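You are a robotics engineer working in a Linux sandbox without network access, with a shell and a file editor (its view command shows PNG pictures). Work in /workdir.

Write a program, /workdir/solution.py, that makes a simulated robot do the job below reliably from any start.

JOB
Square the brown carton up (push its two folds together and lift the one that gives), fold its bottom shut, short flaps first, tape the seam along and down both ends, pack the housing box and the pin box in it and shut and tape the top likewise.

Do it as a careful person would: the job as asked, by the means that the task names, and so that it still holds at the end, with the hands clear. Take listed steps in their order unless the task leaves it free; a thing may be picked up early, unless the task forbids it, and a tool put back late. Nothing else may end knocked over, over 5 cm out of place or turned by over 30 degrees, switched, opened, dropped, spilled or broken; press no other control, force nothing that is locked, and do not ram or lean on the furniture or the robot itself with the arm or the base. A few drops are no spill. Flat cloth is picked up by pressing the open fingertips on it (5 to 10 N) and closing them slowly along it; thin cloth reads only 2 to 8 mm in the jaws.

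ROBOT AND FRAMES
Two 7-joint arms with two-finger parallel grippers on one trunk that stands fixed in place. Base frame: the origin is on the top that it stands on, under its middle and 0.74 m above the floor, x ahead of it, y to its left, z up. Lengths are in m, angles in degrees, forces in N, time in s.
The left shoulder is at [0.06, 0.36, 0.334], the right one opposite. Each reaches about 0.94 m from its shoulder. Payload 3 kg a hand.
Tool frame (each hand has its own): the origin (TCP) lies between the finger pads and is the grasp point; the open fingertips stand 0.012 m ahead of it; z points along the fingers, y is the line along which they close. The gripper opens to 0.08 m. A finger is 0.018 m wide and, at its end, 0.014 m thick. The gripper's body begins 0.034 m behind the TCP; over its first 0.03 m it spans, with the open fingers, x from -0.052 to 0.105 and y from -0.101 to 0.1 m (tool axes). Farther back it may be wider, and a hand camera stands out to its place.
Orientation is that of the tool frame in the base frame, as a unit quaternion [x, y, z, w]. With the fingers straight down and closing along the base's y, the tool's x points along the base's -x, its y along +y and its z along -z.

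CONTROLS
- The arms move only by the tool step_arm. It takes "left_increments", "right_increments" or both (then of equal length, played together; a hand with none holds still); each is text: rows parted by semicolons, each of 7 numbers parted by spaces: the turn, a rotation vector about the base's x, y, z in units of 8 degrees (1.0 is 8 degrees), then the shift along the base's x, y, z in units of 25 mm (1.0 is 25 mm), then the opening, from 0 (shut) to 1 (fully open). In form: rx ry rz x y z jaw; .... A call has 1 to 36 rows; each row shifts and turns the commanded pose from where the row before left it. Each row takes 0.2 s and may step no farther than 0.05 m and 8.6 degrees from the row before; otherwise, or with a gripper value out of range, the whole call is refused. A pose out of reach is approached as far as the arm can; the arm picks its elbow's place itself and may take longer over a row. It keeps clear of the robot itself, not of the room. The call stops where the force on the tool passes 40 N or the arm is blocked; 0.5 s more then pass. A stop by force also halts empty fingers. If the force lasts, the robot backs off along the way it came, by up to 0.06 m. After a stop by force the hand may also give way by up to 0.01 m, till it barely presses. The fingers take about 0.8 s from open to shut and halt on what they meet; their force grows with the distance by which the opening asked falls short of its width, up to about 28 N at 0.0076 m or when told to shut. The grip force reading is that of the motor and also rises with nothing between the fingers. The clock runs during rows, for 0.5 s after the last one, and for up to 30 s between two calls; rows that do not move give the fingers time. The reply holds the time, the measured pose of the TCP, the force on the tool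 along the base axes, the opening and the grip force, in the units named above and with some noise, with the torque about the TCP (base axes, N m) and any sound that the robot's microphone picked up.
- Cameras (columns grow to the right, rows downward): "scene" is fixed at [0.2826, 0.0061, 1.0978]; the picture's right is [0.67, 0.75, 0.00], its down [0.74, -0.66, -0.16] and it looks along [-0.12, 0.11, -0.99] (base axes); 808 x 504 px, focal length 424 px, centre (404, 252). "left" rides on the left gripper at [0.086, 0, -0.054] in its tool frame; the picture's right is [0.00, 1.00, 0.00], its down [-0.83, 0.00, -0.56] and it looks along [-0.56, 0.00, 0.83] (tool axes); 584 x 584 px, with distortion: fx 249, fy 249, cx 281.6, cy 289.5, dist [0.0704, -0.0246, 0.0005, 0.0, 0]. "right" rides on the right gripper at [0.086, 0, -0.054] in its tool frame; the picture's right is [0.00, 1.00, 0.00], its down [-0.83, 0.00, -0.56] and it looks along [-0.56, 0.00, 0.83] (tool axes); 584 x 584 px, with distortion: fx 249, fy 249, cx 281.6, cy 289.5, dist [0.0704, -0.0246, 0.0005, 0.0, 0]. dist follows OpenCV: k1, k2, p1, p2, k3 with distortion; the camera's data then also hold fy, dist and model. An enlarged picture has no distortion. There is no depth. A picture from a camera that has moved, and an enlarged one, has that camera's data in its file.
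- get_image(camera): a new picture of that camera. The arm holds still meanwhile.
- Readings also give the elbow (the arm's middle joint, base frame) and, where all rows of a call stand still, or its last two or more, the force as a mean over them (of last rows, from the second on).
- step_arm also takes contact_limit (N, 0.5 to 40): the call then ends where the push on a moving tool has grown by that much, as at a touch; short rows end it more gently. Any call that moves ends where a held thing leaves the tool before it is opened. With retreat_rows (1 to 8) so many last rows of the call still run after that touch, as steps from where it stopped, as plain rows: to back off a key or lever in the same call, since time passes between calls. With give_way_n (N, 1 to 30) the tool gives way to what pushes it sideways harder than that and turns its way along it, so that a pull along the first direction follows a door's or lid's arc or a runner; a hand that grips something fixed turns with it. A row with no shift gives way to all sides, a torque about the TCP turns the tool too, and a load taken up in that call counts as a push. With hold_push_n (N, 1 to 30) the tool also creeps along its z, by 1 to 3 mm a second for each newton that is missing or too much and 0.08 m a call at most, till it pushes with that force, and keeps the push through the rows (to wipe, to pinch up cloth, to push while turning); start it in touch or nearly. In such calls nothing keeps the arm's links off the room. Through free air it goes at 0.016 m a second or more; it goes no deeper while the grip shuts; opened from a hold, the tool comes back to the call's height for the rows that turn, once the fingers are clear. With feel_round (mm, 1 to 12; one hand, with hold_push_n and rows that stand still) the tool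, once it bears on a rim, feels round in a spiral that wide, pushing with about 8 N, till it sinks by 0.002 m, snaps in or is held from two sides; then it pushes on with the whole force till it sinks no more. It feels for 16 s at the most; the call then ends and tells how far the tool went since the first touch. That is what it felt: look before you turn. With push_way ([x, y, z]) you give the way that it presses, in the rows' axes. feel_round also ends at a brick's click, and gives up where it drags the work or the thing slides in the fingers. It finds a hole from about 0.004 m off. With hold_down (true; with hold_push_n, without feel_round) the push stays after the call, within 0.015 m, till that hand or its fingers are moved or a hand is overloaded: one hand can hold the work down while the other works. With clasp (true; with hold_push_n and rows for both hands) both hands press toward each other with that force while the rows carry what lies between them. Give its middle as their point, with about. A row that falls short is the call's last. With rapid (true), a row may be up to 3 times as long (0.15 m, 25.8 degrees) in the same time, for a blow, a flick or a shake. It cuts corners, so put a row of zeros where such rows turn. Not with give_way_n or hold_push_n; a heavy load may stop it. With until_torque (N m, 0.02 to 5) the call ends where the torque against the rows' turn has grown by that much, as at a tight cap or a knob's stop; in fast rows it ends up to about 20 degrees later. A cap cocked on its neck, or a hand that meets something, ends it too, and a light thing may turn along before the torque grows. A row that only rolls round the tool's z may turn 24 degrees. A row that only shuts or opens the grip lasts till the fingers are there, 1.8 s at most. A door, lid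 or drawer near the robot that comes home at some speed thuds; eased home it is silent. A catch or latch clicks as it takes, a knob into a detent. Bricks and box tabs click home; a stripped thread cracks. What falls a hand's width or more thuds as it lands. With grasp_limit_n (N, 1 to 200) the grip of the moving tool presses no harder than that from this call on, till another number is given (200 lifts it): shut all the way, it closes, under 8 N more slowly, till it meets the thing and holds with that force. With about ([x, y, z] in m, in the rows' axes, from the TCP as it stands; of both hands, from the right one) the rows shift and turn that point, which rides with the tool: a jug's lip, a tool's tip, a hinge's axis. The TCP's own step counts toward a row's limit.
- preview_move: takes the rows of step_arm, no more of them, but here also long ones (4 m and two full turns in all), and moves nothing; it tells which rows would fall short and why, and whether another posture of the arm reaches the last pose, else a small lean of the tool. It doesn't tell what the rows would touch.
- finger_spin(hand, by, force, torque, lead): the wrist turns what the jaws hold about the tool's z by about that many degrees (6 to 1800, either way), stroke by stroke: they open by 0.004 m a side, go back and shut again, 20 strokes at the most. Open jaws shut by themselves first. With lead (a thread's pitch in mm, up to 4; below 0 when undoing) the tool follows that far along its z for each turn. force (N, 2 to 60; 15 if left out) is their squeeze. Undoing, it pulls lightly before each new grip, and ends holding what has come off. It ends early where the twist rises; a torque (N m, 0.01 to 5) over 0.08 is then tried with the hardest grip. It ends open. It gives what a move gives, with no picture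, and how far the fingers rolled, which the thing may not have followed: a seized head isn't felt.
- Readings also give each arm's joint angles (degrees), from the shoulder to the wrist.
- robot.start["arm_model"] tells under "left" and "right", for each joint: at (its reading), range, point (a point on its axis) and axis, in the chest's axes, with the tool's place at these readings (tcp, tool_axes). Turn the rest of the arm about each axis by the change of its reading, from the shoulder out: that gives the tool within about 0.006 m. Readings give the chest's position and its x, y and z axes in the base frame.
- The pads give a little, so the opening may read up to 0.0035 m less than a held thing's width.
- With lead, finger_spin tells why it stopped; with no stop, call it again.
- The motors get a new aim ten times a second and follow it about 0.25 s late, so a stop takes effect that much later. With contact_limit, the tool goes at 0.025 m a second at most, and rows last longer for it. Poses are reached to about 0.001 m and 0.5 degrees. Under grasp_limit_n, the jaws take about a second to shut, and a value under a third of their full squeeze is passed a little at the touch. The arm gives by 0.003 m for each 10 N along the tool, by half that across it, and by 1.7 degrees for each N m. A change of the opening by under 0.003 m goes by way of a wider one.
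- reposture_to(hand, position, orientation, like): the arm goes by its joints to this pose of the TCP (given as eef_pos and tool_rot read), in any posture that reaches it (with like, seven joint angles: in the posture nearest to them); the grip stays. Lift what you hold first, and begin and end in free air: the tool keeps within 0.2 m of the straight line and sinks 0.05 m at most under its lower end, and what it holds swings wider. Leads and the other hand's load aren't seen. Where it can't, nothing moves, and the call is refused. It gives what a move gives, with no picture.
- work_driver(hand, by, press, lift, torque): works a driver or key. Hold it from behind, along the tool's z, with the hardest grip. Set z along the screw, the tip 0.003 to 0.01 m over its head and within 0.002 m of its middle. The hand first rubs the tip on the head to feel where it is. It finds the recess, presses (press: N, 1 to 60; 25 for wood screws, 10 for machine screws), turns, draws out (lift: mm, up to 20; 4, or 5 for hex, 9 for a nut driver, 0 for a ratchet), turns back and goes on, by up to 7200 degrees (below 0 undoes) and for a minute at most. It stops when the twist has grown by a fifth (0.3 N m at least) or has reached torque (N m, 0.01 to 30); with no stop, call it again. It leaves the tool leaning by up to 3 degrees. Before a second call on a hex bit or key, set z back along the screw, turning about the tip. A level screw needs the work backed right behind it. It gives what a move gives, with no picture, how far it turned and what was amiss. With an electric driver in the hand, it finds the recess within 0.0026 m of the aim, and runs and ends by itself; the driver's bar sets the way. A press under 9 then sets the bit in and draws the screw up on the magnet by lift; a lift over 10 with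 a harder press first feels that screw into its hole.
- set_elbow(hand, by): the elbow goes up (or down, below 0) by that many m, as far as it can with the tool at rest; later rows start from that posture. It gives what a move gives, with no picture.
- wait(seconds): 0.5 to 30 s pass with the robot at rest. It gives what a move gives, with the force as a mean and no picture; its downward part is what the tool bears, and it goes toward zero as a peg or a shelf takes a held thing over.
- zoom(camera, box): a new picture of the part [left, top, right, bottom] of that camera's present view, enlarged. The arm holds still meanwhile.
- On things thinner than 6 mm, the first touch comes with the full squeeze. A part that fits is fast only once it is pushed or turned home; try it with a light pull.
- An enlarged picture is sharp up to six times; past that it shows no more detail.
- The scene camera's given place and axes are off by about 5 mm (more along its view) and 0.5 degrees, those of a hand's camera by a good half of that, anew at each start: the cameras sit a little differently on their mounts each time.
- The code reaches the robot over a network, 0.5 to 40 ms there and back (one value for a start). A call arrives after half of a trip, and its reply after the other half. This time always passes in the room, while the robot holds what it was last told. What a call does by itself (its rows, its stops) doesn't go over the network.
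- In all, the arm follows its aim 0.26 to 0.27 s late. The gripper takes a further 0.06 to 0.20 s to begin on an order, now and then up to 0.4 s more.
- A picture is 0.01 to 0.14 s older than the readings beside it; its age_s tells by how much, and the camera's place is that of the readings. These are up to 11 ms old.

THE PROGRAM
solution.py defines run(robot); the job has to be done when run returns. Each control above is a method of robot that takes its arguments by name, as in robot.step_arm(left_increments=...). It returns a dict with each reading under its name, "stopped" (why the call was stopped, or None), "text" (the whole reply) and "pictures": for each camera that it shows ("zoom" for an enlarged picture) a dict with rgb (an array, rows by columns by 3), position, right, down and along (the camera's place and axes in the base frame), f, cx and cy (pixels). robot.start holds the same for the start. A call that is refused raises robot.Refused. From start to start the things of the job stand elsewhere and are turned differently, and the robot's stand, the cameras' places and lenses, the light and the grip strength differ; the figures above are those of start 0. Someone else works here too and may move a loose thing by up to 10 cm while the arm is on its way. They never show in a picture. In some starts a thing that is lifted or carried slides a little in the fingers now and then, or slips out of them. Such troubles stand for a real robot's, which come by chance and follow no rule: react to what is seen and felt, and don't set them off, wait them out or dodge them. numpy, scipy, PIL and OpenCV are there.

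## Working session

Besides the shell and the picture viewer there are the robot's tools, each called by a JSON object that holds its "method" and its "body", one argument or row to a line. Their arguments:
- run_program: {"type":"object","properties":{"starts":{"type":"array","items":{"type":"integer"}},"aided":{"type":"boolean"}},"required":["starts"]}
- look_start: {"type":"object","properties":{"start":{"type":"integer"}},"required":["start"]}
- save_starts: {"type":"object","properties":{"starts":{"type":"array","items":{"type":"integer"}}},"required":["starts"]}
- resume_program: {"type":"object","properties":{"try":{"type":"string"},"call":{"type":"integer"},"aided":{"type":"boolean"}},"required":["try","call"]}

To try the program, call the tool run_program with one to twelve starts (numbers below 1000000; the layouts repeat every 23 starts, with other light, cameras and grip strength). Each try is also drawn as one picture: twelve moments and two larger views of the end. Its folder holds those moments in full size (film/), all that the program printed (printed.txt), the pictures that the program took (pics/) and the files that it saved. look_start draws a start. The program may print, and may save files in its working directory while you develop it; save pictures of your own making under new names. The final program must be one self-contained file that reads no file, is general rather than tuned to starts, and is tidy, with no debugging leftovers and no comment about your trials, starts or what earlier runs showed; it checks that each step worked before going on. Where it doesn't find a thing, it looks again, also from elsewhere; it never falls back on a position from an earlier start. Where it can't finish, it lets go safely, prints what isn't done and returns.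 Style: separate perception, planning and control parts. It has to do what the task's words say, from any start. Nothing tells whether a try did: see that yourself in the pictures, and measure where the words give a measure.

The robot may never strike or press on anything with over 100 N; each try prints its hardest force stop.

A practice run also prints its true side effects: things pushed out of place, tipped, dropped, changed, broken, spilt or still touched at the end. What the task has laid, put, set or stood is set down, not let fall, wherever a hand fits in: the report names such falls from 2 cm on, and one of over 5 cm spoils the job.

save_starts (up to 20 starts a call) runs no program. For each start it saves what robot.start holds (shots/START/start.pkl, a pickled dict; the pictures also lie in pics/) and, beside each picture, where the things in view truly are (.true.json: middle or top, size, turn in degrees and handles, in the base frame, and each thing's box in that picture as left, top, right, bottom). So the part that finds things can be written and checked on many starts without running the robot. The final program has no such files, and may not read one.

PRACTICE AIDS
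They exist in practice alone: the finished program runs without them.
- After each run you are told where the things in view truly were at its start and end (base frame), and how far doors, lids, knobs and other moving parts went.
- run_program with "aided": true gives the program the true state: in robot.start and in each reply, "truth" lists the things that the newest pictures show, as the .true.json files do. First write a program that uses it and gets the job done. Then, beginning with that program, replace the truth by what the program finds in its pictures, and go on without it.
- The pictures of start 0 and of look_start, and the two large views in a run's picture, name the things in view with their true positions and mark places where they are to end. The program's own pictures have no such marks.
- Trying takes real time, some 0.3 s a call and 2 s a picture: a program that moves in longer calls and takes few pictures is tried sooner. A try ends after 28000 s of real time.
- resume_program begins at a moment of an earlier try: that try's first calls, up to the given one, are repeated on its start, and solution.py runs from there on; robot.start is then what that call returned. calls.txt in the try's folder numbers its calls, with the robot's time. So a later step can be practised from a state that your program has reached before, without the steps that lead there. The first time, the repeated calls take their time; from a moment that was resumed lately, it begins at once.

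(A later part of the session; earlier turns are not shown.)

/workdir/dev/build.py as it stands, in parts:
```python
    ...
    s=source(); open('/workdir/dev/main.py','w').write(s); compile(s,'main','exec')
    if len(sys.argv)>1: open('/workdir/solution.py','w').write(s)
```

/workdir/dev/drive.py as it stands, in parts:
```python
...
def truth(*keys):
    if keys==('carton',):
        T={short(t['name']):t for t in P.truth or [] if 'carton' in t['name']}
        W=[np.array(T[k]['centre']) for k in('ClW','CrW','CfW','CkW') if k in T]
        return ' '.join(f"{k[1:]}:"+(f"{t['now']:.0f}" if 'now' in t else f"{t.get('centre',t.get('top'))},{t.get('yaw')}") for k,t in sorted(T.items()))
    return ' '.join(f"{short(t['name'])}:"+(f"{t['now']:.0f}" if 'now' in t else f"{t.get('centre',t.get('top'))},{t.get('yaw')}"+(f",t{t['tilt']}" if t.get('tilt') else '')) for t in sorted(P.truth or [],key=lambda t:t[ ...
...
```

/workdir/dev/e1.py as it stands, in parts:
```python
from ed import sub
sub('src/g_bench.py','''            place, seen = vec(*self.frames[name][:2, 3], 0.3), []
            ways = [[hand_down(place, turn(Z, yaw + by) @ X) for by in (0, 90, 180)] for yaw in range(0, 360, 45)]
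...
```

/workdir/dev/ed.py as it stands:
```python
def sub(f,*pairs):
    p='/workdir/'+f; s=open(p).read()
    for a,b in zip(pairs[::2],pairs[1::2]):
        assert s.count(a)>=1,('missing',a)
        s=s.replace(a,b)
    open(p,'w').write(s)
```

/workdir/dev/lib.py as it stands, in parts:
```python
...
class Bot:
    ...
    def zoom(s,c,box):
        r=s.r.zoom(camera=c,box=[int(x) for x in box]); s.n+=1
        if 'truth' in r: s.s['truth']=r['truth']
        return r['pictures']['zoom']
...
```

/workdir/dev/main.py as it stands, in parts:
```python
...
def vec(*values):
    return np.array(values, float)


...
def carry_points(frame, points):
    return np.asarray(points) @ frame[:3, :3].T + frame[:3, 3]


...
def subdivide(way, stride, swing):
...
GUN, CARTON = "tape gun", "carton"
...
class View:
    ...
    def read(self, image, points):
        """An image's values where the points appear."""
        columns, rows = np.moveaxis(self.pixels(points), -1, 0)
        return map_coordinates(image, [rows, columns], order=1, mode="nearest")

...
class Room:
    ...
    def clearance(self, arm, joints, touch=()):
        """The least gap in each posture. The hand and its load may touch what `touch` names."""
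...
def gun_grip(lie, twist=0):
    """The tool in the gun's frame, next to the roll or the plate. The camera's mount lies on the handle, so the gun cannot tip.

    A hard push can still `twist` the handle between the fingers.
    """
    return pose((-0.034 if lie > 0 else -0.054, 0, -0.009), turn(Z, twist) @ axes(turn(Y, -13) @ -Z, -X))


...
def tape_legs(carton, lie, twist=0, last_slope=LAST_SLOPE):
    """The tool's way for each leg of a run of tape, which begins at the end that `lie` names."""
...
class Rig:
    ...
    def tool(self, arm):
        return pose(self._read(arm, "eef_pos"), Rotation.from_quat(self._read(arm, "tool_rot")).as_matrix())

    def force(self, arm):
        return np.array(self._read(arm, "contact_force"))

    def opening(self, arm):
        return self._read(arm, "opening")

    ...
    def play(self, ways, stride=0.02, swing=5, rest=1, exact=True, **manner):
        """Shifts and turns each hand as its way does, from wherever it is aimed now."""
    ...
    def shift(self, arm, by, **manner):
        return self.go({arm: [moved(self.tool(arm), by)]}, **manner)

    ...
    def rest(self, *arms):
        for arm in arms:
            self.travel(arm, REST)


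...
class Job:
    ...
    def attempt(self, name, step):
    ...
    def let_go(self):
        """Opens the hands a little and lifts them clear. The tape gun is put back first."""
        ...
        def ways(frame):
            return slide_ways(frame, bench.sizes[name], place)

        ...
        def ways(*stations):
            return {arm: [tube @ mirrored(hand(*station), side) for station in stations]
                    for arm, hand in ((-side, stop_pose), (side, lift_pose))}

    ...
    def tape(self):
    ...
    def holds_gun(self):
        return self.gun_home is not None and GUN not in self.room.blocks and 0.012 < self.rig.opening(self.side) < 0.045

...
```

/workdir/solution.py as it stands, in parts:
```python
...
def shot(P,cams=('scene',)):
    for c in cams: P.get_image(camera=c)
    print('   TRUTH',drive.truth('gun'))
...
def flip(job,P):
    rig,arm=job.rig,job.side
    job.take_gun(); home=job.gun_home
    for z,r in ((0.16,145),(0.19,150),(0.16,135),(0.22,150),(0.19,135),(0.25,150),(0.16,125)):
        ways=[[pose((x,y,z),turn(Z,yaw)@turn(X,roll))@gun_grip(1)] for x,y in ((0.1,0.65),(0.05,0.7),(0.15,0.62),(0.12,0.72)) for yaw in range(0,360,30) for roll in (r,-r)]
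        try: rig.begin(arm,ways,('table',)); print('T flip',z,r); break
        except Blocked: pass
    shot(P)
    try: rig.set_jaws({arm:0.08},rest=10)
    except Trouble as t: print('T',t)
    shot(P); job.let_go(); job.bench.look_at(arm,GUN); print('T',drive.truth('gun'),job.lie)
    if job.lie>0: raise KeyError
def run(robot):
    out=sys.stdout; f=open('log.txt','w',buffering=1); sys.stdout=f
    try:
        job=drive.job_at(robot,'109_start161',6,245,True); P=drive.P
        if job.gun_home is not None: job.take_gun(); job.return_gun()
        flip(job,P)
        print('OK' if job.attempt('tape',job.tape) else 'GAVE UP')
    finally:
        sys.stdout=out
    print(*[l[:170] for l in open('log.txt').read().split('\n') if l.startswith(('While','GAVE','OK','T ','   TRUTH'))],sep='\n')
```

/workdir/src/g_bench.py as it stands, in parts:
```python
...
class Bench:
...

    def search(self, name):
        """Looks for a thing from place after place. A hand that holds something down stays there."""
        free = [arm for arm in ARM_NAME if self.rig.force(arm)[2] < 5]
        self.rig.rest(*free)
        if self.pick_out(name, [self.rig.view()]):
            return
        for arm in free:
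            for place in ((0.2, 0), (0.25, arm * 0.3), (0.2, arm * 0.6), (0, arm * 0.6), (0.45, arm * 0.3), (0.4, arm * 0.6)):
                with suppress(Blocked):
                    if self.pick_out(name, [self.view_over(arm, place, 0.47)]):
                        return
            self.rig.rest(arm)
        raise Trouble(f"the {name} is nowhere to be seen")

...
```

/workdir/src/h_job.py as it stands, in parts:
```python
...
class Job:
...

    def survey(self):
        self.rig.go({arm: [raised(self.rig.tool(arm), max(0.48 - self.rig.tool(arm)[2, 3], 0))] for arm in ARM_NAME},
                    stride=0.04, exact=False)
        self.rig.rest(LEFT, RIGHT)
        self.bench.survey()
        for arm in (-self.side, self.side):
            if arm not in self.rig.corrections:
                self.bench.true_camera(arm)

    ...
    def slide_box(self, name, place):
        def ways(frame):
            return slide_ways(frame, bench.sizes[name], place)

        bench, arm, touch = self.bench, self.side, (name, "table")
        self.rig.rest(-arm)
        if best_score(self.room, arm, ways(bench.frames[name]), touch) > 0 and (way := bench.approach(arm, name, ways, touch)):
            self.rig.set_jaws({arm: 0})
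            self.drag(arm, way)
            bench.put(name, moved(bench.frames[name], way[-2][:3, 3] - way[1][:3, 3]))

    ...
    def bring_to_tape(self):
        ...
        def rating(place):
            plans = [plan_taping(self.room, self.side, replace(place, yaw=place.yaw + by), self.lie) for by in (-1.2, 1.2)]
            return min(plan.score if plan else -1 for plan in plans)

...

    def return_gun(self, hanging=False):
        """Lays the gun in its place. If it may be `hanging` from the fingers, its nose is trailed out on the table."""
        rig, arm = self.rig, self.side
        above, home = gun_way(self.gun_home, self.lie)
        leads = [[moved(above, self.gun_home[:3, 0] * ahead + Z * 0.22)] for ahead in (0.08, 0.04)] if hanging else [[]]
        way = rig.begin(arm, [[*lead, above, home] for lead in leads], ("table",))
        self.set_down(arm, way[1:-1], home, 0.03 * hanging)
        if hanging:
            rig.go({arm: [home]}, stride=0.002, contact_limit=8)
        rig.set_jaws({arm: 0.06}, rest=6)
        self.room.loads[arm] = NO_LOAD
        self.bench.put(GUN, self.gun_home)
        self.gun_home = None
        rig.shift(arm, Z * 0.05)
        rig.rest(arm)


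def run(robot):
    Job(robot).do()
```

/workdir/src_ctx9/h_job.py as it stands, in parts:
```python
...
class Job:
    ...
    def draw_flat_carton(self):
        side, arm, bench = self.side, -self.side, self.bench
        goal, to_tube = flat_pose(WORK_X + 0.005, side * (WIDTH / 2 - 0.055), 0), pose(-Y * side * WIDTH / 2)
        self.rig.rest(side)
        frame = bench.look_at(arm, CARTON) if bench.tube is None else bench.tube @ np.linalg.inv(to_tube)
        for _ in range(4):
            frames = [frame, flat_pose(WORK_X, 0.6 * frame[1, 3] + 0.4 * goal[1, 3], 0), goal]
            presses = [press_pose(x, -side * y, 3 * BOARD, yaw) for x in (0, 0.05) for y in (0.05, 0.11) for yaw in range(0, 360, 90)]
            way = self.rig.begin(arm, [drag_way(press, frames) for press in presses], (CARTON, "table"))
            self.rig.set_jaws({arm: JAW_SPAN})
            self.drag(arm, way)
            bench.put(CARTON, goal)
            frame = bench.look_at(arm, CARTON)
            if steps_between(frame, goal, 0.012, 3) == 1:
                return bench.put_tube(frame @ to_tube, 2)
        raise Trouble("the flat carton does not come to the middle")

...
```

View /workdir/runs/114_start161/film.png

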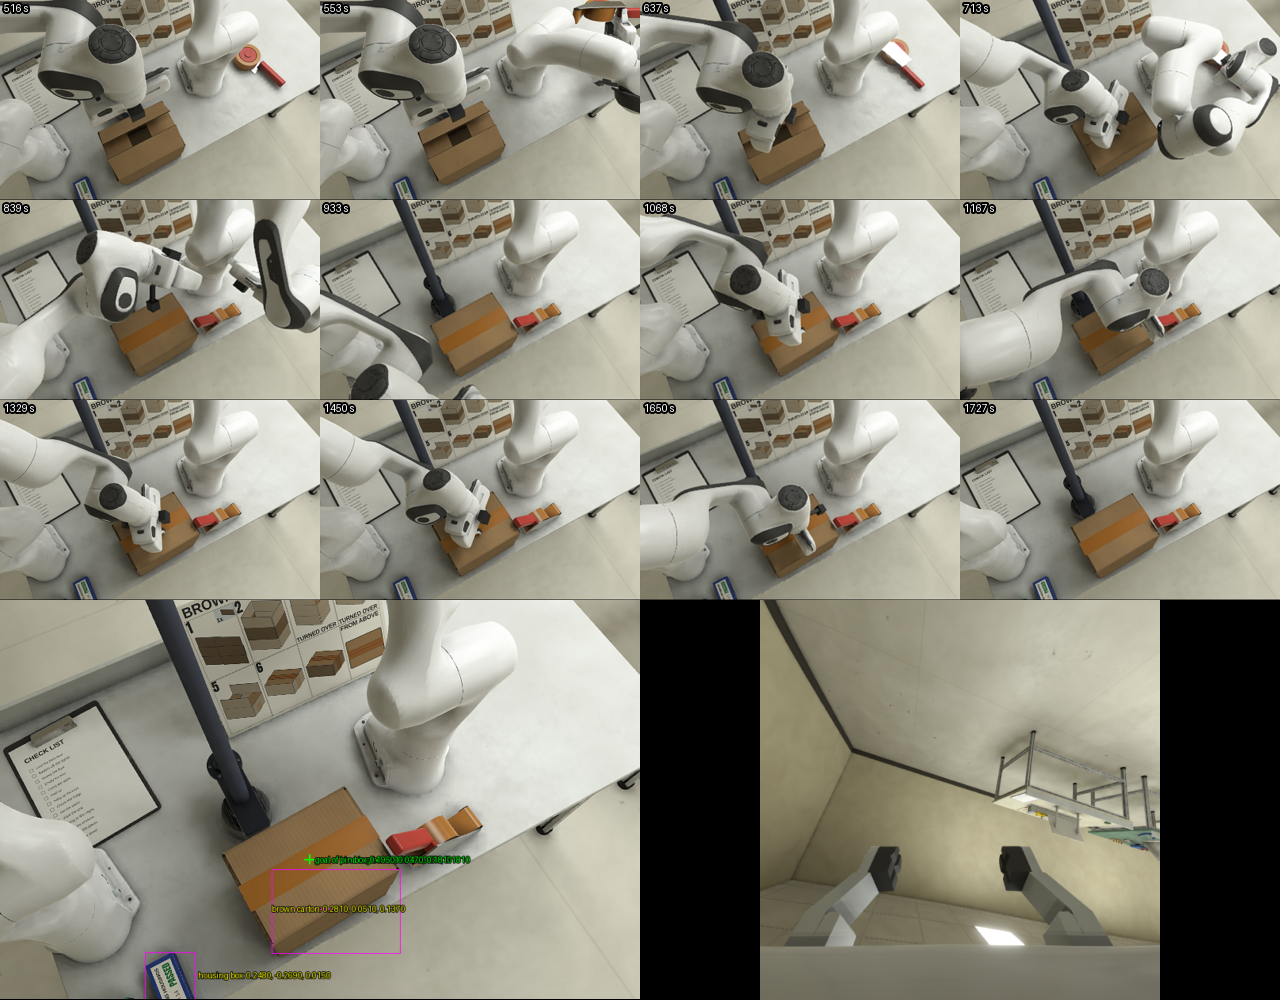

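```bash
cd /workdir; grep -E "^   \[(353|373|380|381|382|383|384|385)\]" runs/114_start161/log.txt | cut -c1-420; ls runs/114_start161/film; sed -n 136,251p src/e_ways.py
```

```text
   [353] l p[0.2023, -0.2541, 0.2635] F[-0.6, 0.7, -4.0] o0.0221 T-0.21 g28 q[33, 54, 40, 77, 37, 100, 102] r p[0.1837, 0.071, 0.2028] F[0.4, -1.4, 10.6] o0.041 q[14, -20, 68, 159, 14, 9, 28] 
   [373] l p[0.1631, 0.2762, 0.3614] F[-0.4, -0.1, -0.4] o0.0221 T-0.08 g28 q[-5, -26, 8, 155, 21, 131, -33] {'hold_push_n': np.float64(7.410714285714286)} heard: rip
   [380] r p[0.1521, 0.0059, 0.2006] F[0.8, -2.2, 11.4] o0.0501 M[0.4, -2.8, 10.8] q[-31, 60, 104, 153, -64, 69, 27] {'hold_push_n': 11, 'hold_down': True}
   [381] l p[0.1634, 0.2761, 0.3583] F[0.2, 0.5, 5.3] o0.0221 T-0.74 M[0.0, 0.7, 3.8] g28 q[-5, -26, 8, 155, 22, 130, -34] r p[0.1521, 0.0059, 0.2006] F[0.2, -3.1, 11.4] o0.0501 M[0.7, -2.8, 10.9] q[-31, 60, 104, 153, -64, 69, 27] {'hold_push_n': np.float64(7.410714285714286)}
   [382] l p[0.1616, 0.2917, 0.3554] F[0.9, 0.1, 5.5] o0.0221 T-0.83 g28 q[-5, -26, 6, 156, 18, 130, -37] r p[0.1521, 0.0059, 0.2006] F[0.0, -2.0, 11.1] o0.0501 q[-31, 60, 104, 153, -64, 69, 27] {'hold_push_n': np.float64(7.410714285714286)}
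   [383] l p[0.1594, 0.3206, 0.3431] F[0.3, 0.6, 0.3] o0.0351 q[-6, -24, 2, 157, 12, 129, -42]  heard: snap stopped in row 15 (right hand): the force on the tool passed its limit at 40 N (the readings are from after the stop); the commanded pose is now the measured one
   [384] l p[0.1603, 0.3333, 0.3553] F[-0.3, -0.4, -0.4] o0.0 T-0.01 g21 q[-7, -25, 1, 155, 10, 131, -43] 
   [385] r p[0.1512, 0.0061, 0.2709] F[-0.3, -0.3, 0.4] o0.0504 q[-33, 62, 115, 149, -54, 78, 24] 
00_516s.png
01_553s.png
02_637s.png
03_713s.png
04_839s.png
05_933s.png
06_1068s.png
07_1167s.png
08_1329s.png
09_1450s.png
10_1650s.png
11_1727s.png


def hold_ways(carton, lie):
    """Open fingers astride the seam take a spot of each long flap down. The spots lie `stagger` before and behind y.

    With its camera underneath (0), the hand can't lean as far as with the camera on top.
    """
    ways = []
    hands = [(0, 0, 0), (0, 0, 180), (0.007, 15, 0), (0.007, 15, 180), (0.007, 25, 0), (0.016, 25, 0), (0.016, 30, 180)]
    for (stagger, lean, camera), y in itertools.product(hands, (-0.025, -0.05, -0.075)):
        skews = [(np.degrees(np.arctan2(stagger, aside)), height) for aside, height in hold_spots()]
        way = [carton.frame @ mirrored(press_pose(0, y, carton.top + height, skew + camera, lean, turn(Z, skew) @ Y), lie)
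               for skew, height in skews]
        ways.append([raised(way[-1], 0.09), raised(way[0], 0.02), *way])
    return ways


def backstop_ways(carton, lie):
    """Open fingers come down from high up on the taped end of the carton, behind the gun."""
    presses = [carton.frame @ mirrored(press_pose(x, y, carton.top, yaw, lean, -X), lie) for x, y in ((-0.04, 0.04), (-0.015, 0.07))
               for yaw, lean in ((0, 0), (180, 0), (90, 20), (270, 20), (270, 30))]
    return [[moved(press, start), press] for press in presses for start in ((0, 0, 0.2), (-0.035, 0, 0.2), (0, -0.05 * lie, 0.2))]


def gun_grip(lie, twist=0):
    """The tool in the gun's frame, next to the roll or the plate. The camera's mount lies on the handle, so the gun cannot tip.

    A hard push can still `twist` the handle between the fingers.
    """
    return pose((-0.034 if lie > 0 else -0.054, 0, -0.009), turn(Z, twist) @ axes(turn(Y, -13) @ -Z, -X))


def gun_way(frame, lie):
    """Down to the lying gun's handle."""
    pick = raised(frame, GUN_HALF_THICKNESS) @ gun_grip(lie)
    return [raised(pick, 0.052), pick]


def gun_pose(y, z, slope):
    """The upright gun in the carton's frame: its roller at (y, z), its handle `slope` up from +y."""
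    rotation = axes(X, -Y * cos(slope) - Z * sin(slope))
    return pose(vec(0, y, z) - rotation @ ROLLER, rotation)


def tape_legs(carton, lie, twist=0, last_slope=LAST_SLOPE):
    """The tool's way for each leg of a run of tape, which begins at the end that `lie` names."""
    def leg(*stations):
        stations = np.array(stations, float) + (0, carton.top, 0)
        fine = [stations[0]]
        for start, end in zip(stations, stations[1:]):
            fine += list(np.linspace(start, end, int(abs(end[2] - start[2]) / 3) + 2)[1:])
        return [carton.frame @ mirrored(gun_pose(*station) @ gun_grip(lie, twist), lie) for station in fine]

    edge, r = LENGTH / 2 + BOARD, ROLLER_RADIUS
    wall = edge + r
    stiffer = (0, 0.0022, 0.003, 0.0022, 0)      # the wrist gives less while the roller is right under it
    return {"near": leg((wall + 0.02, -TAIL, 47), (wall + 0.008, -TAIL, 47)),
            "up": leg((wall, -TAIL, 47), (wall, -0.02, 47), (wall, 0, 54)),
            "over": leg((wall, 0, 54), (wall, r, 57), (edge + 0.004, r + 0.006, 60), (edge - 0.003, r + 0.006, 62)),
            "lock": leg((edge - 0.003, r, 62), (edge - 0.03, r, 66)),
            "along": leg(*np.linspace((edge - 0.03, r, 66), (0.02 - edge, r, 136), 5) + np.outer(stiffer, Y)),
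            "end": leg((0.02 - edge, r, 136), (0.007 - edge, r, 137)),
            "round": leg((0.007 - edge, r, 137), (-edge, r + 0.005, 138), (-wall, r, 140), (-wall - 0.004, -0.01, LAST_SLOPE)),
            "down": leg((-wall, -0.01, last_slope), (-wall, -TAIL, last_slope)),
            "cut": leg((-wall, -TAIL, last_slope), (-wall, -TAIL, last_slope - 8), (-wall - 0.004, -TAIL, last_slope - 16)),
            "away": leg((-wall - 0.004, -TAIL, last_slope - 16), (-wall - 0.025, -TAIL + 0.01, last_slope - 16))}


def in_hand(points, lie):
    """Points of the gun in the frame of the tool that holds it."""
    return carry_points(np.linalg.inv(gun_grip(lie)), points) * (1, lie, 1)


def gun_load(lie):
    return np.c_[in_hand(GUN_SPHERES[:, :3], lie), GUN_SPHERES[:, 3]]


@dataclass
class TapePlan:
    lie: int
    gun: Option
    holder: Option
    backstop: Option

    @property
    def score(self):
        scores = [min(option.score, 1) for option in (self.gun, self.holder, self.backstop)]
        return min(scores) + 0.05 * np.mean(scores)


def plan_taping(room, arm, carton, lie):
    """Postures for the gun's arm, and for the other one as it holds the carton at each end, or None."""
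    legs = tape_legs(carton, lie)
    room = Room({**room.joints, -arm: REST}, {arm: gun_load(lie), -arm: NO_LOAD},
                {**room.blocks, CARTON: [Block.around(*board) for board in carton.shut.boards()]})
    way = sum(legs.values(), [])
    counts = np.cumsum([len(subdivide(leg, *FINE)) - 1 for leg in legs.values()])
    locked, at_end = (counts[list(legs).index(name)] for name in ("lock", "along"))

    guns = [gun for gun in options(room, arm, way, (CARTON,), spacing=4) if gun.score > 0]
    if not guns:
        return None
    holders, backstops = ([option for way in ways for option in options(room, -arm, way, (CARTON,)) if option.score > 0]
                          for ways in (hold_ways(carton, lie), backstop_ways(carton, lie)))

    def beside(helpers, gun_path):
        def scores(joints):
            return np.minimum(room.with_arm(arm, gun_path[::-6]).clearance(-arm, joints, (CARTON,)) / 0.03, 1)

        at_work = np.minimum(scores(np.array([helper.path[-1] for helper in helpers])), [helper.score for helper in helpers])
        return max((replace(helpers[i], score=min(at_work[i], scores(np.linspace(*helpers[i].path[[0, -1]], 8)).min()))
                    for i in np.argsort(-at_work, kind="stable")[:40]), key=lambda helper: helper.score)

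    plans = [TapePlan(lie, gun, beside(holders, gun.path[:locked + 3]), beside(backstops, gun.path[at_end:]))
             for gun in guns[:8] if holders and backstops]
    return max(plans, key=lambda plan: plan.score, default=None)
```

```bash
cd /workdir
python3 - <<'E'
s=open('/workdir/solution.py').read()
s=s.replace("((0.16,145),(0.19,150),(0.16,135),(0.22,150),(0.19,135),(0.25,150),(0.16,125))","((0.25,150),)")
s=s.replace("""        print('OK' if job.attempt('tape',job.tape) else 'GAVE UP')
""","""        rig=job.rig; play=rig.play; arm=job.side
        def report():
            q=P.get_image(camera='scene'); P.zoom(camera='scene',box=[400,150,700,400])
            G=rig.tool(arm)@np.linalg.inv(gun_grip(job.lie))
            print('T',P.n,'gun by hand',carry_points(G,vec(0,0.015*job.lie,0)).round(3),drive.truth('gun','inside'),'F',rig.force(arm),rig.force(-arm),rig.readings['left_wrist_torque'],rig.opening(arm),
                  'gap %.3f'%job.room.clearance(arm,job.room.joints[arm][None],(CARTON,))[0])
        def stepped(ways,**k):
            if job.holds_gun() and arm in ways and len(ways[arm])>2 and np.allclose(ways[arm][0],tape_legs(job.carton,job.lie)['round'][0]) and k=={'stride':0.003}:
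                report()
                way=subdivide(ways[arm],0.008,3)
                for a,b in zip(way,way[1:]):
                    play({arm:[a,b]},stride=0.003,rest=2); report()
                    if np.linalg.norm(rig.force(arm))>15 or np.linalg.norm(rig.force(-arm))>22: raise KeyError
                return False
            return play(ways,**k)
        rig.play=stepped
        try: job.tape(); print('OK')
        except (Trouble,KeyError) as t: print('While',t)
""")
s=s.replace("l[:170]","l[:260]")
open('/workdir/solution.py','w').write(s)
E
grep -n "def subdivide" -A8 src/*.py
```

```text
src/a_base.py:104:def subdivide(way, stride, swing):
src/a_base.py-105-    poses = [way[0]]
src/a_base.py-106-    for start, end in zip(way, way[1:]):
src/a_base.py-107-        shift, spin = difference(start, end)
src/a_base.py-108-        count = steps_between(start, end, stride, swing)
src/a_base.py-109-        for part in np.arange(1, count + 1) / count:
src/a_base.py-110-            poses.append(pose(start[:3, 3] + shift * part, turn(spin, part) @ start[:3, :3]))
src/a_base.py-111-    return poses
src/a_base.py-112-
```

{"method": "resume_program", "body": {
  "try": "109_start161",
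  "call": 245,
  "aided": true
}}

```text
start 161: the program crashed; ended at 587 s after 47 calls; force stops 0; side effects: none; picture: runs/115_start161/film.png
truly, at the start (base frame, m): housing box middle [0.196, -0.172, 0.015], turned -57.0 degrees; brown carton inside top [0.16, 0.165, 0.089], turned 90.0 degrees; pin box middle [0.043, -0.122, 0.02], turned -80.0 degrees; brown carton right bottom flap middle [0.205, 0.37, 0.005], turned to -0.0 degrees (shut 90.0, open 0.0); brown carton back bottom flap middle [0.209, 0.335, 0.012], turned to 0.0 degrees (shut 90.0, open 0.0); red tape gun middle [0.086, 0.586, 0.029], turned -170.0 degrees; brown carton back wall middle [0.115, 0.335, 0.012], turned to 178.0 degrees (shut 90.0, open 0.0)
truly, at the end (base frame, m): brown carton middle [0.284, -0.009, 0.137], turned 90.0 degrees; housing box middle [0.248, -0.269, 0.015], turned 180.0 degrees; brown carton inside top [0.197, -0.009, 0.181], turned 90.0 degrees
truly, parts that move: brown carton right bottom flap turns from 90 (shut) to 0 (open) degrees: -0 at the start, -0 to 95.3 on the way, 95.3 at the end; brown carton back bottom flap turns from 90 (shut) to 0 (open) degrees: 0 at the start, 0 to 46.7 on the way, 46.7 at the end; brown carton back wall turns from 90 (shut) to 0 (open) degrees: 178 at the start, 91.9 to 178 on the way, 91.9 at the end; brown carton front bottom flap turns from 90 (shut) to 0 (open) degrees: 46.2 at the start, 46.2 to 46.2 on the way, 46.2 at the end; brown carton left bottom flap turns from 90 (shut) to 0 (open) degrees: 94.5 at the start, 94.5 to 94.5 on the way, 94.5 at the end; brown carton right wall turns from 90 (shut) to 0 (open) degrees: 88.1 at the start, 88.1 to 88.1 on the way, 88.1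 at the end; brown carton left wall turns from 90 (shut) to 0 (open) degrees: 88.1 at the start, 88.1 to 88.1 on the way, 88.1 at the end; brown carton back top flap turns from 90 (shut) to 0 (open) degrees: 1.7 at the start, 1.7 to 1.7 on the way, 1.7 at the end
Traceback (most recent call last):
  File "solution.py", line 38, in run
    flip(job,P)
    ~~~~^^^^^^^
  File "solution.py", line 32, in flip
    if job.lie>0: raise KeyError
                  ^^^^^^^^^^^^^^
KeyError
```

```bash
cd /workdir; grep -E "TRUTH|^T |find_gun" runs/115_start161/log.txt | cut -c1-200; python3 - <<'E'
s=open('/workdir/solution.py').read()
s=s.replace("""    shot(P)
    try: rig.set_jaws""","""    try: rig.shift(arm,-Z*0.12,stride=0.005,contact_limit=4,exact=False)
    except Trouble as t: print('T',t)
    shot(P)
    try: rig.set_jaws""")
s=s.replace("((0.25,150),)","((0.25,160),(0.28,165),(0.25,150))")
open('/workdir/solution.py','w').write(s)
E
```

```text
   [248|pic1] find_gun [0.083, 0.601, 190.682] a1.00 v1.00 | redtapegun:[0.086, 0.586, 0.029],-170.0
T flip 0.25 150
   TRUTH redtapegun:[0.001, 0.726, 0.219],-120.0,t136
   TRUTH redtapegun:[-0.174, 0.839, 0.029],-101.0
   [277|pic4] find_gun [0.0, 0.0, 0.0] a0.00 v0.00 | 
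   [277|pic4] find_gun [0.0, 0.0, 0.0] a0.00 v0.00 | 
   [281|pic5] find_gun [0.0, 0.0, 0.0] a0.00 v0.00 | 
   [281|pic5] find_gun [0.0, 0.0, 0.0] a0.00 v0.00 | 
   [284|pic6] find_gun [0.0, 0.0, 0.0] a0.00 v0.00 | 
   [284|pic6] find_gun [0.0, 0.0, 0.0] a0.00 v0.00 | 
   [286|pic7] find_gun [0.0, 0.0, 0.0] a0.00 v0.00 | 
   [286|pic7] find_gun [0.0, 0.0, 0.0] a0.00 v0.00 | 
   [288|pic8] find_gun [0.0, 0.0, 0.0] a0.00 v0.00 | 
   [288|pic8] find_gun [0.0, 0.0, 0.0] a0.00 v0.00 | 
   [290|pic9] find_gun [-0.191, 0.844, 259.289] a0.95 v1.00 | 
   [290|pic9] find_gun [-0.156, 1.017, 77.221] a0.43 v1.00 | 
T  1
```

{"method": "resume_program", "body": {
  "try": "109_start161",
  "call": 245,
  "aided": true
}}

```text
start 161: the program crashed; ended at 542 s after 13 calls; force stops 0; side effects: none; picture: runs/116_start161/film.png
truly, at the start (base frame, m): housing box middle [0.196, -0.172, 0.015], turned -57.0 degrees; brown carton inside top [0.16, 0.165, 0.089], turned 90.0 degrees; pin box middle [0.043, -0.122, 0.02], turned -80.0 degrees; brown carton right bottom flap middle [0.205, 0.37, 0.005], turned to -0.0 degrees (shut 90.0, open 0.0); brown carton back bottom flap middle [0.209, 0.335, 0.012], turned to 0.0 degrees (shut 90.0, open 0.0); red tape gun middle [0.086, 0.586, 0.029], turned -170.0 degrees; brown carton back wall middle [0.115, 0.335, 0.012], turned to 178.0 degrees (shut 90.0, open 0.0)
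truly, at the end (base frame, m): brown carton middle [0.284, -0.009, 0.137], turned 90.0 degrees; housing box middle [0.248, -0.269, 0.015], turned 180.0 degrees; brown carton inside top [0.197, -0.009, 0.181], turned 90.0 degrees; pin box middle [0.265, -0.369, 0.02], turned 0.0 degrees; red tape gun middle [0.088, 0.59, 0.029], turned -171.0 degrees; brown carton back bottom flap middle [0.141, -0.003, 0.217], turned to 46.7 degrees (shut 90.0, open 0.0); brown carton front bottom flap middle [0.252, -0.009, 0.217], turned to 46.2 degrees (shut 90.0, open 0.0); brown carton right bottom flap middle [0.196, 0.073, 0.179], turned to 95.3 degrees (shut 90.0, open 0.0); brown carton left bottom flap middle [0.198, -0.085, 0.18], turned to 94.5 degrees (shut 90.0, open 0.0); brown carton back wall middle [0.11, -0.003, 0.137], turned to 91.9 degrees (shut 90.0, open 0.0); brown carton right wall middle [0.198, 0.116, 0.137], turned to 88.1 degrees (shut 90.0, open 0.0); brown carton left wall middle [0.196, -0.128, 0.137], turned to 88.1 degrees (shut 90.0, open 0.0); brown carton back top flap middle [0.111, -0.003, 0.043], turned to 1.7 degrees (shut 90.0, open 0.0); brown carton front top flap middle [0.283, -0.009, 0.043], turned to 0.5 degrees (shut 90.0, open 0.0); brown carton right top flap middle [0.198, 0.116, 0.047], turned to -0.0 degrees (shut 90.0, open 0.0)
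truly, parts that move: brown carton right bottom flap turns from 90 (shut) to 0 (open) degrees: -0 at the start, -0 to 95.3 on the way, 95.3 at the end; brown carton back bottom flap turns from 90 (shut) to 0 (open) degrees: 0 at the start, 0 to 46.7 on the way, 46.7 at the end; brown carton back wall turns from 90 (shut) to 0 (open) degrees: 178 at the start, 91.9 to 178 on the way, 91.9 at the end; brown carton front bottom flap turns from 90 (shut) to 0 (open) degrees: 46.2 at the start, 46.2 to 46.2 on the way, 46.2 at the end; brown carton left bottom flap turns from 90 (shut) to 0 (open) degrees: 94.5 at the start, 94.5 to 94.5 on the way, 94.5 at the end; brown carton right wall turns from 90 (shut) to 0 (open) degrees: 88.1 at the start, 88.1 to 88.1 on the way, 88.1 at the end; brown carton left wall turns from 90 (shut) to 0 (open) degrees: 88.1 at the start, 88.1 to 88.1 on the way, 88.1 at the end; brown carton back top flap turns from 90 (shut) to 0 (open) degrees: 1.7 at the start, 1.7 to 1.7 on the way, 1.7 at the end
Traceback (most recent call last):
  File "solution.py", line 40, in run
    flip(job,P)
    ~~~~^^^^^^^
  File "solution.py", line 26, in flip
    try: rig.begin(arm,ways,('table',)); print('T flip',z,r); break
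         ~~~~~~~~~^^^^^^^^^^^^^^^^^^^^^
  File "/workdir/dev/main.py", line 1245, in begin
    self.travel(arm, option.path[0])
    ~~~~~~~~~~~^^^^^^^^^^^^^^^^^^^^^
  File "/workdir/dev/main.py", line 1213, in travel
    if not self._swing(arm, corner, 20 if attempt else 55):
           ~~~~~~~~~~~^^^^^^^^^^^^^^^^^^^^^^^^^^^^^^^^^^^^
  File "/workdir/dev/main.py", line 1229, in _swing
    self._judge(self.robot.reposture_to(
    ~~~~~~~~~~~^^^^^^^^^^^^^^^^^^^^^^^^^
  File "/workdir/dev/main.py", line 1143, in _judge
    raise Slipped("a thing slipped out of the fingers")
main.Slipped: a thing slipped out of the fingers
```

```bash
cd /workdir; python3 - <<'E'
s=open('/workdir/solution.py').read()
s=s.replace("""        flip(job,P)
""","""        for _ in range(4):
            try: flip(job,P); break
            except (Trouble,KeyError) as t: print('T again',t); job.let_go()
        else: return
""")
s=s.replace("except Blocked: pass","except Slipped: raise\n        except Blocked: pass")
open('/workdir/solution.py','w').write(s)
E
grep -n "class Slipped" -B8 -A3 src/a_base.py
```

```text
18-class Trouble(Exception):
19-    """A step has not worked."""
20-
21-
22-class Blocked(Trouble):
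23-    """A move could not be made as planned. What the hand holds is still in it."""
24-
25-
26:class Slipped(Trouble):
27-    """A held thing has left the fingers."""
28-
29-
```

{"method": "resume_program", "body": {
  "try": "109_start161",
  "call": 245,
  "aided": true
}}

```text
start 161: the program ran to its end; ended at 734 s after 128 calls; force stops 0; side effects: none; picture: runs/117_start161/film.png
truly, at the start (base frame, m): housing box middle [0.196, -0.172, 0.015], turned -57.0 degrees; brown carton inside top [0.16, 0.165, 0.089], turned 90.0 degrees; pin box middle [0.043, -0.122, 0.02], turned -80.0 degrees; brown carton right bottom flap middle [0.205, 0.37, 0.005], turned to -0.0 degrees (shut 90.0, open 0.0); brown carton back bottom flap middle [0.209, 0.335, 0.012], turned to 0.0 degrees (shut 90.0, open 0.0); red tape gun middle [0.086, 0.586, 0.029], turned -170.0 degrees; brown carton back wall middle [0.115, 0.335, 0.012], turned to 178.0 degrees (shut 90.0, open 0.0)
truly, at the end (base frame, m): brown carton middle [0.284, -0.009, 0.137], turned 90.0 degrees; housing box middle [0.248, -0.269, 0.015], turned 180.0 degrees; brown carton inside top [0.197, -0.009, 0.181], turned 90.0 degrees
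truly, parts that move: brown carton right bottom flap turns from 90 (shut) to 0 (open) degrees: -0 at the start, -0 to 95.3 on the way, 95.3 at the end; brown carton back bottom flap turns from 90 (shut) to 0 (open) degrees: 0 at the start, 0 to 46.7 on the way, 46.7 at the end; brown carton back wall turns from 90 (shut) to 0 (open) degrees: 178 at the start, 91.9 to 178 on the way, 91.9 at the end; brown carton front bottom flap turns from 90 (shut) to 0 (open) degrees: 46.2 at the start, 46.2 to 46.2 on the way, 46.2 at the end; brown carton left bottom flap turns from 90 (shut) to 0 (open) degrees: 94.5 at the start, 94.5 to 94.5 on the way, 94.5 at the end; brown carton right wall turns from 90 (shut) to 0 (open) degrees: 88.1 at the start, 88.1 to 88.1 on the way, 88.1 at the end; brown carton left wall turns from 90 (shut) to 0 (open) degrees: 88.1 at the start, 88.1 to 88.1 on the way, 88.1 at the end; brown carton back top flap turns from 90 (shut) to 0 (open) degrees: 1.7 at the start, 1.7 to 1.7 on the way, 1.7 at the end
```

```bash
cd /workdir; grep -E "TRUTH|^T |While" runs/117_start161/log.txt | cut -c1-200
```

```text
T flip 0.28 165
T stopped in row 5 (left hand): the arm was blocked (hand on something outside); the commanded pose is now the measured one
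   TRUTH redtapegun:[0.036, 0.708, 0.259],-120.0,t165
T stopped in row 1 (left hand): the arm was blocked (hand on something outside); the commanded pose is now the measured one
   TRUTH redtapegun:[-0.122, 0.719, 0.038],-64.0,t3
T  1
T again 
T again a thing slipped out of the fingers
T flip 0.28 165
T stopped in row 5 (left hand): the arm was blocked (hand on something outside); the commanded pose is now the measured one
   TRUTH redtapegun:[0.065, 0.708, 0.263],120.0,t165
   TRUTH redtapegun:[0.02, 0.78, 0.087],177.0,t90
T  1
T again 
T again the fingers missed the tape gun's handle
```

```bash
cd /workdir; cp -r src src_ctx20a; cp src_ctx19b/*.py src/; python3 - <<'E'
import sys; sys.path.insert(0,'dev')
from ed import sub
import re
new=open('src_ctx20a/g_bench.py').read(); old=open('src/g_bench.py').read()
f=lambda s: s[s.index('    def search(self, name):'):s.index('    def survey(self):')]
open('src/g_bench.py','w').write(old.replace(f(old),f(new)))
new=open('src_ctx20a/h_job.py').read(); old=open('src/h_job.py').read()
f=lambda s: s[s.index('    def return_gun(self'):s.index('def run(robot)')]
open('src/h_job.py','w').write(old.replace(f(old),f(new).replace(', self.lie','')))
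sub('src/h_job.py','''        rig.rest(-arm)
        self.return_gun()
''','''        rig.rest(-arm)
        self.return_gun(hanging=True)
''')
E
diff -r src_ctx19b src; python3 dev/build.py
grep -h "find_gun" runs/10[5-9]_start*/log.txt | sed -E 's/.* a([0-9.]+) v([0-9.]+).*/\1 \2/' | sort | uniq -c | sort -k2; cat dev/gunfit.py; sed -n 1,20p dev/dry.py | cut -c1-200; grep -n "lie\b\|LIE" dev/dry.py dev/drive.py | cut -c1-200
```

```text
diff -r src_ctx19b/g_bench.py src/g_bench.py
67,68c67,69
<         """Looks for a thing from place after place."""
<         self.rig.rest(LEFT, RIGHT)
---
>         """Looks for a thing from place after place. A hand that holds something down stays there."""
>         free = [arm for arm in ARM_NAME if self.rig.force(arm)[2] < 5]
>         self.rig.rest(*free)
71,74c72,76
<         for arm in ARM_NAME:
<             for place in ((0.2, 0), (0.25, arm * 0.3), (0.2, arm * 0.6), (0, arm * 0.6), (0.45, arm * 0.3)):
<                 if self.pick_out(name, [self.view_over(arm, place, 0.47)]):
<                     return
---
>         for arm in free:
>             for place in ((0.2, 0), (0.25, arm * 0.3), (0.2, arm * 0.6), (0, arm * 0.6), (0.45, arm * 0.3), (0.4, arm * 0.6)):
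>                 with suppress(Blocked):
>                     if self.pick_out(name, [self.view_over(arm, place, 0.47)]):
>                         return
diff -r src_ctx19b/h_job.py src/h_job.py
551c551
<         self.return_gun()
---
>         self.return_gun(hanging=True)
598c598,599
<     def return_gun(self):
---
>     def return_gun(self, hanging=False):
>         """Lays the gun in its place. If it may be `hanging` from the fingers, its nose is trailed out on the table."""
600,601c601,606
<         _, home = rig.begin(arm, [gun_way(self.gun_home)], ("table",))
<         self.set_down(arm, [], home)
---
>         above, home = gun_way(self.gun_home)
>         leads = [[moved(above, self.gun_home[:3, 0] * ahead + Z * 0.22)] for ahead in (0.08, 0.04)] if hanging else [[]]
>         way = rig.begin(arm, [[*lead, above, home] for lead in leads], ("table",))
>         self.set_down(arm, way[1:-1], home, 0.03 * hanging)
>         if hanging:
>             rig.go({arm: [home]}, stride=0.002, contact_limit=8)
    214 0.00 0.00
      1 0.14 1.00
      1 0.18 1.00
      2 0.21 0.22
      1 0.21 1.00
      1 0.23 0.23
      6 0.23 1.00
      2 0.24 0.22
      1 0.24 1.00
      1 0.25 1.00
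      5 0.27 1.00
      1 0.31 1.00
      1 0.45 0.45
      1 0.47 0.45
      1 0.50 0.45
      1 0.50 0.50
      1 0.58 0.42
      2 0.59 0.41
      2 0.85 1.00
      1 0.88 0.90
      1 0.88 0.91
      1 0.90 0.91
      2 0.90 1.00
      1 0.91 0.82
      1 0.91 0.90
      4 0.91 0.91
      3 0.91 1.00
      1 0.92 0.91
      1 0.92 0.96
      6 0.92 1.00
      5 0.93 0.91
      7 0.93 1.00
      1 0.94 0.89
      4 0.94 0.91
      1 0.94 0.94
      1 0.94 0.95
     22 0.94 1.00
      1 0.95 0.90
      5 0.95 0.91
     21 0.95 1.00
      6 0.96 1.00
      5 0.97 1.00
      1 1.00 0.20
      1 1.00 1.00
import sys,glob,json; sys.path.insert(0,'/workdir/dev')
from main import *
import main
def load(f):
    d=json.load(open(f[:-3]+'json')); d['rgb']=cv2.imread(f)[...,::-1].copy(); return View(d,np.array([[0,0,-9,0.001]]))
if __name__=='__main__':
    ims=[]
    for f in sys.argv[1:]:
        v=load(f); im=v.rgb[...,::-1].copy(); ms=[find_gun(v,l) for l in(1,-1)]
        print(f[-26:],*[f'{m.values.round(3)} a{m.agreement:.2f} v{m.visible:.2f}' for m in ms])
        for m,c in zip(ms,((0,255,0),(255,0,0))):
            if m.agreement>0:
                S=placed(moved(flat_pose(*m.values),Z*GUN_HALF_THICKNESS),gun_shape(m.lie))
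                for p in v.pixels(v.outline(S)@np.vstack(S)): cv2.circle(im,tuple(int(x) for x in p),1,c,-1)
        ims.append(cv2.resize(im,(584,584))[:330])
    cv2.imwrite('/workdir/view/a.png',np.hstack(ims[:3]))
"""kinematic dry run"""
import main,pickle,sys,traceback,inspect
from sc import *
LOG=[]; PATHS=[]
def caller():
    return '/'.join(f.function for f in inspect.stack(0)[2:9][::-1] if f.filename.endswith('main.py') and f.function not in('attempt','go','shift','begin','approach','view_from'))
class Bot:
    Refused=KeyError
    def __init__(s,k): s.start=pickle.load(open(f'/workdir/shots/{k}/start.pkl','rb'))
class FRig(Rig):
    def tool(s,arm): return tool_pose(arm,s.room.joints[arm])
    def force(s,arm):
        c=caller()
        if 'square_up' in c: return vec(0,arm*22,0)
        return vec(0,0,4)
    def opening(s,arm):
        c=caller(); return 0.053 if 'box' in c else 0.022 if 'gun' in c else 0.013
    def view(s,arm=None): return None
    def _swing(s,arm,goal,most): s.room.joints[arm]=np.array(goal,float); return True
    def feel(s,arm,by,**k): s.shift(arm,np.array(by)*0.55); return True
dev/dry.py:47:        import os; b.lie=int(os.environ.get('LIE',1))
dev/drive.py:87:    if 'lie' not in b.__dict__: b.lie=1; b.gun_fell=False; b.frames[GUN]=b.frames[GUN]@pose((0,-0.015,0))
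```

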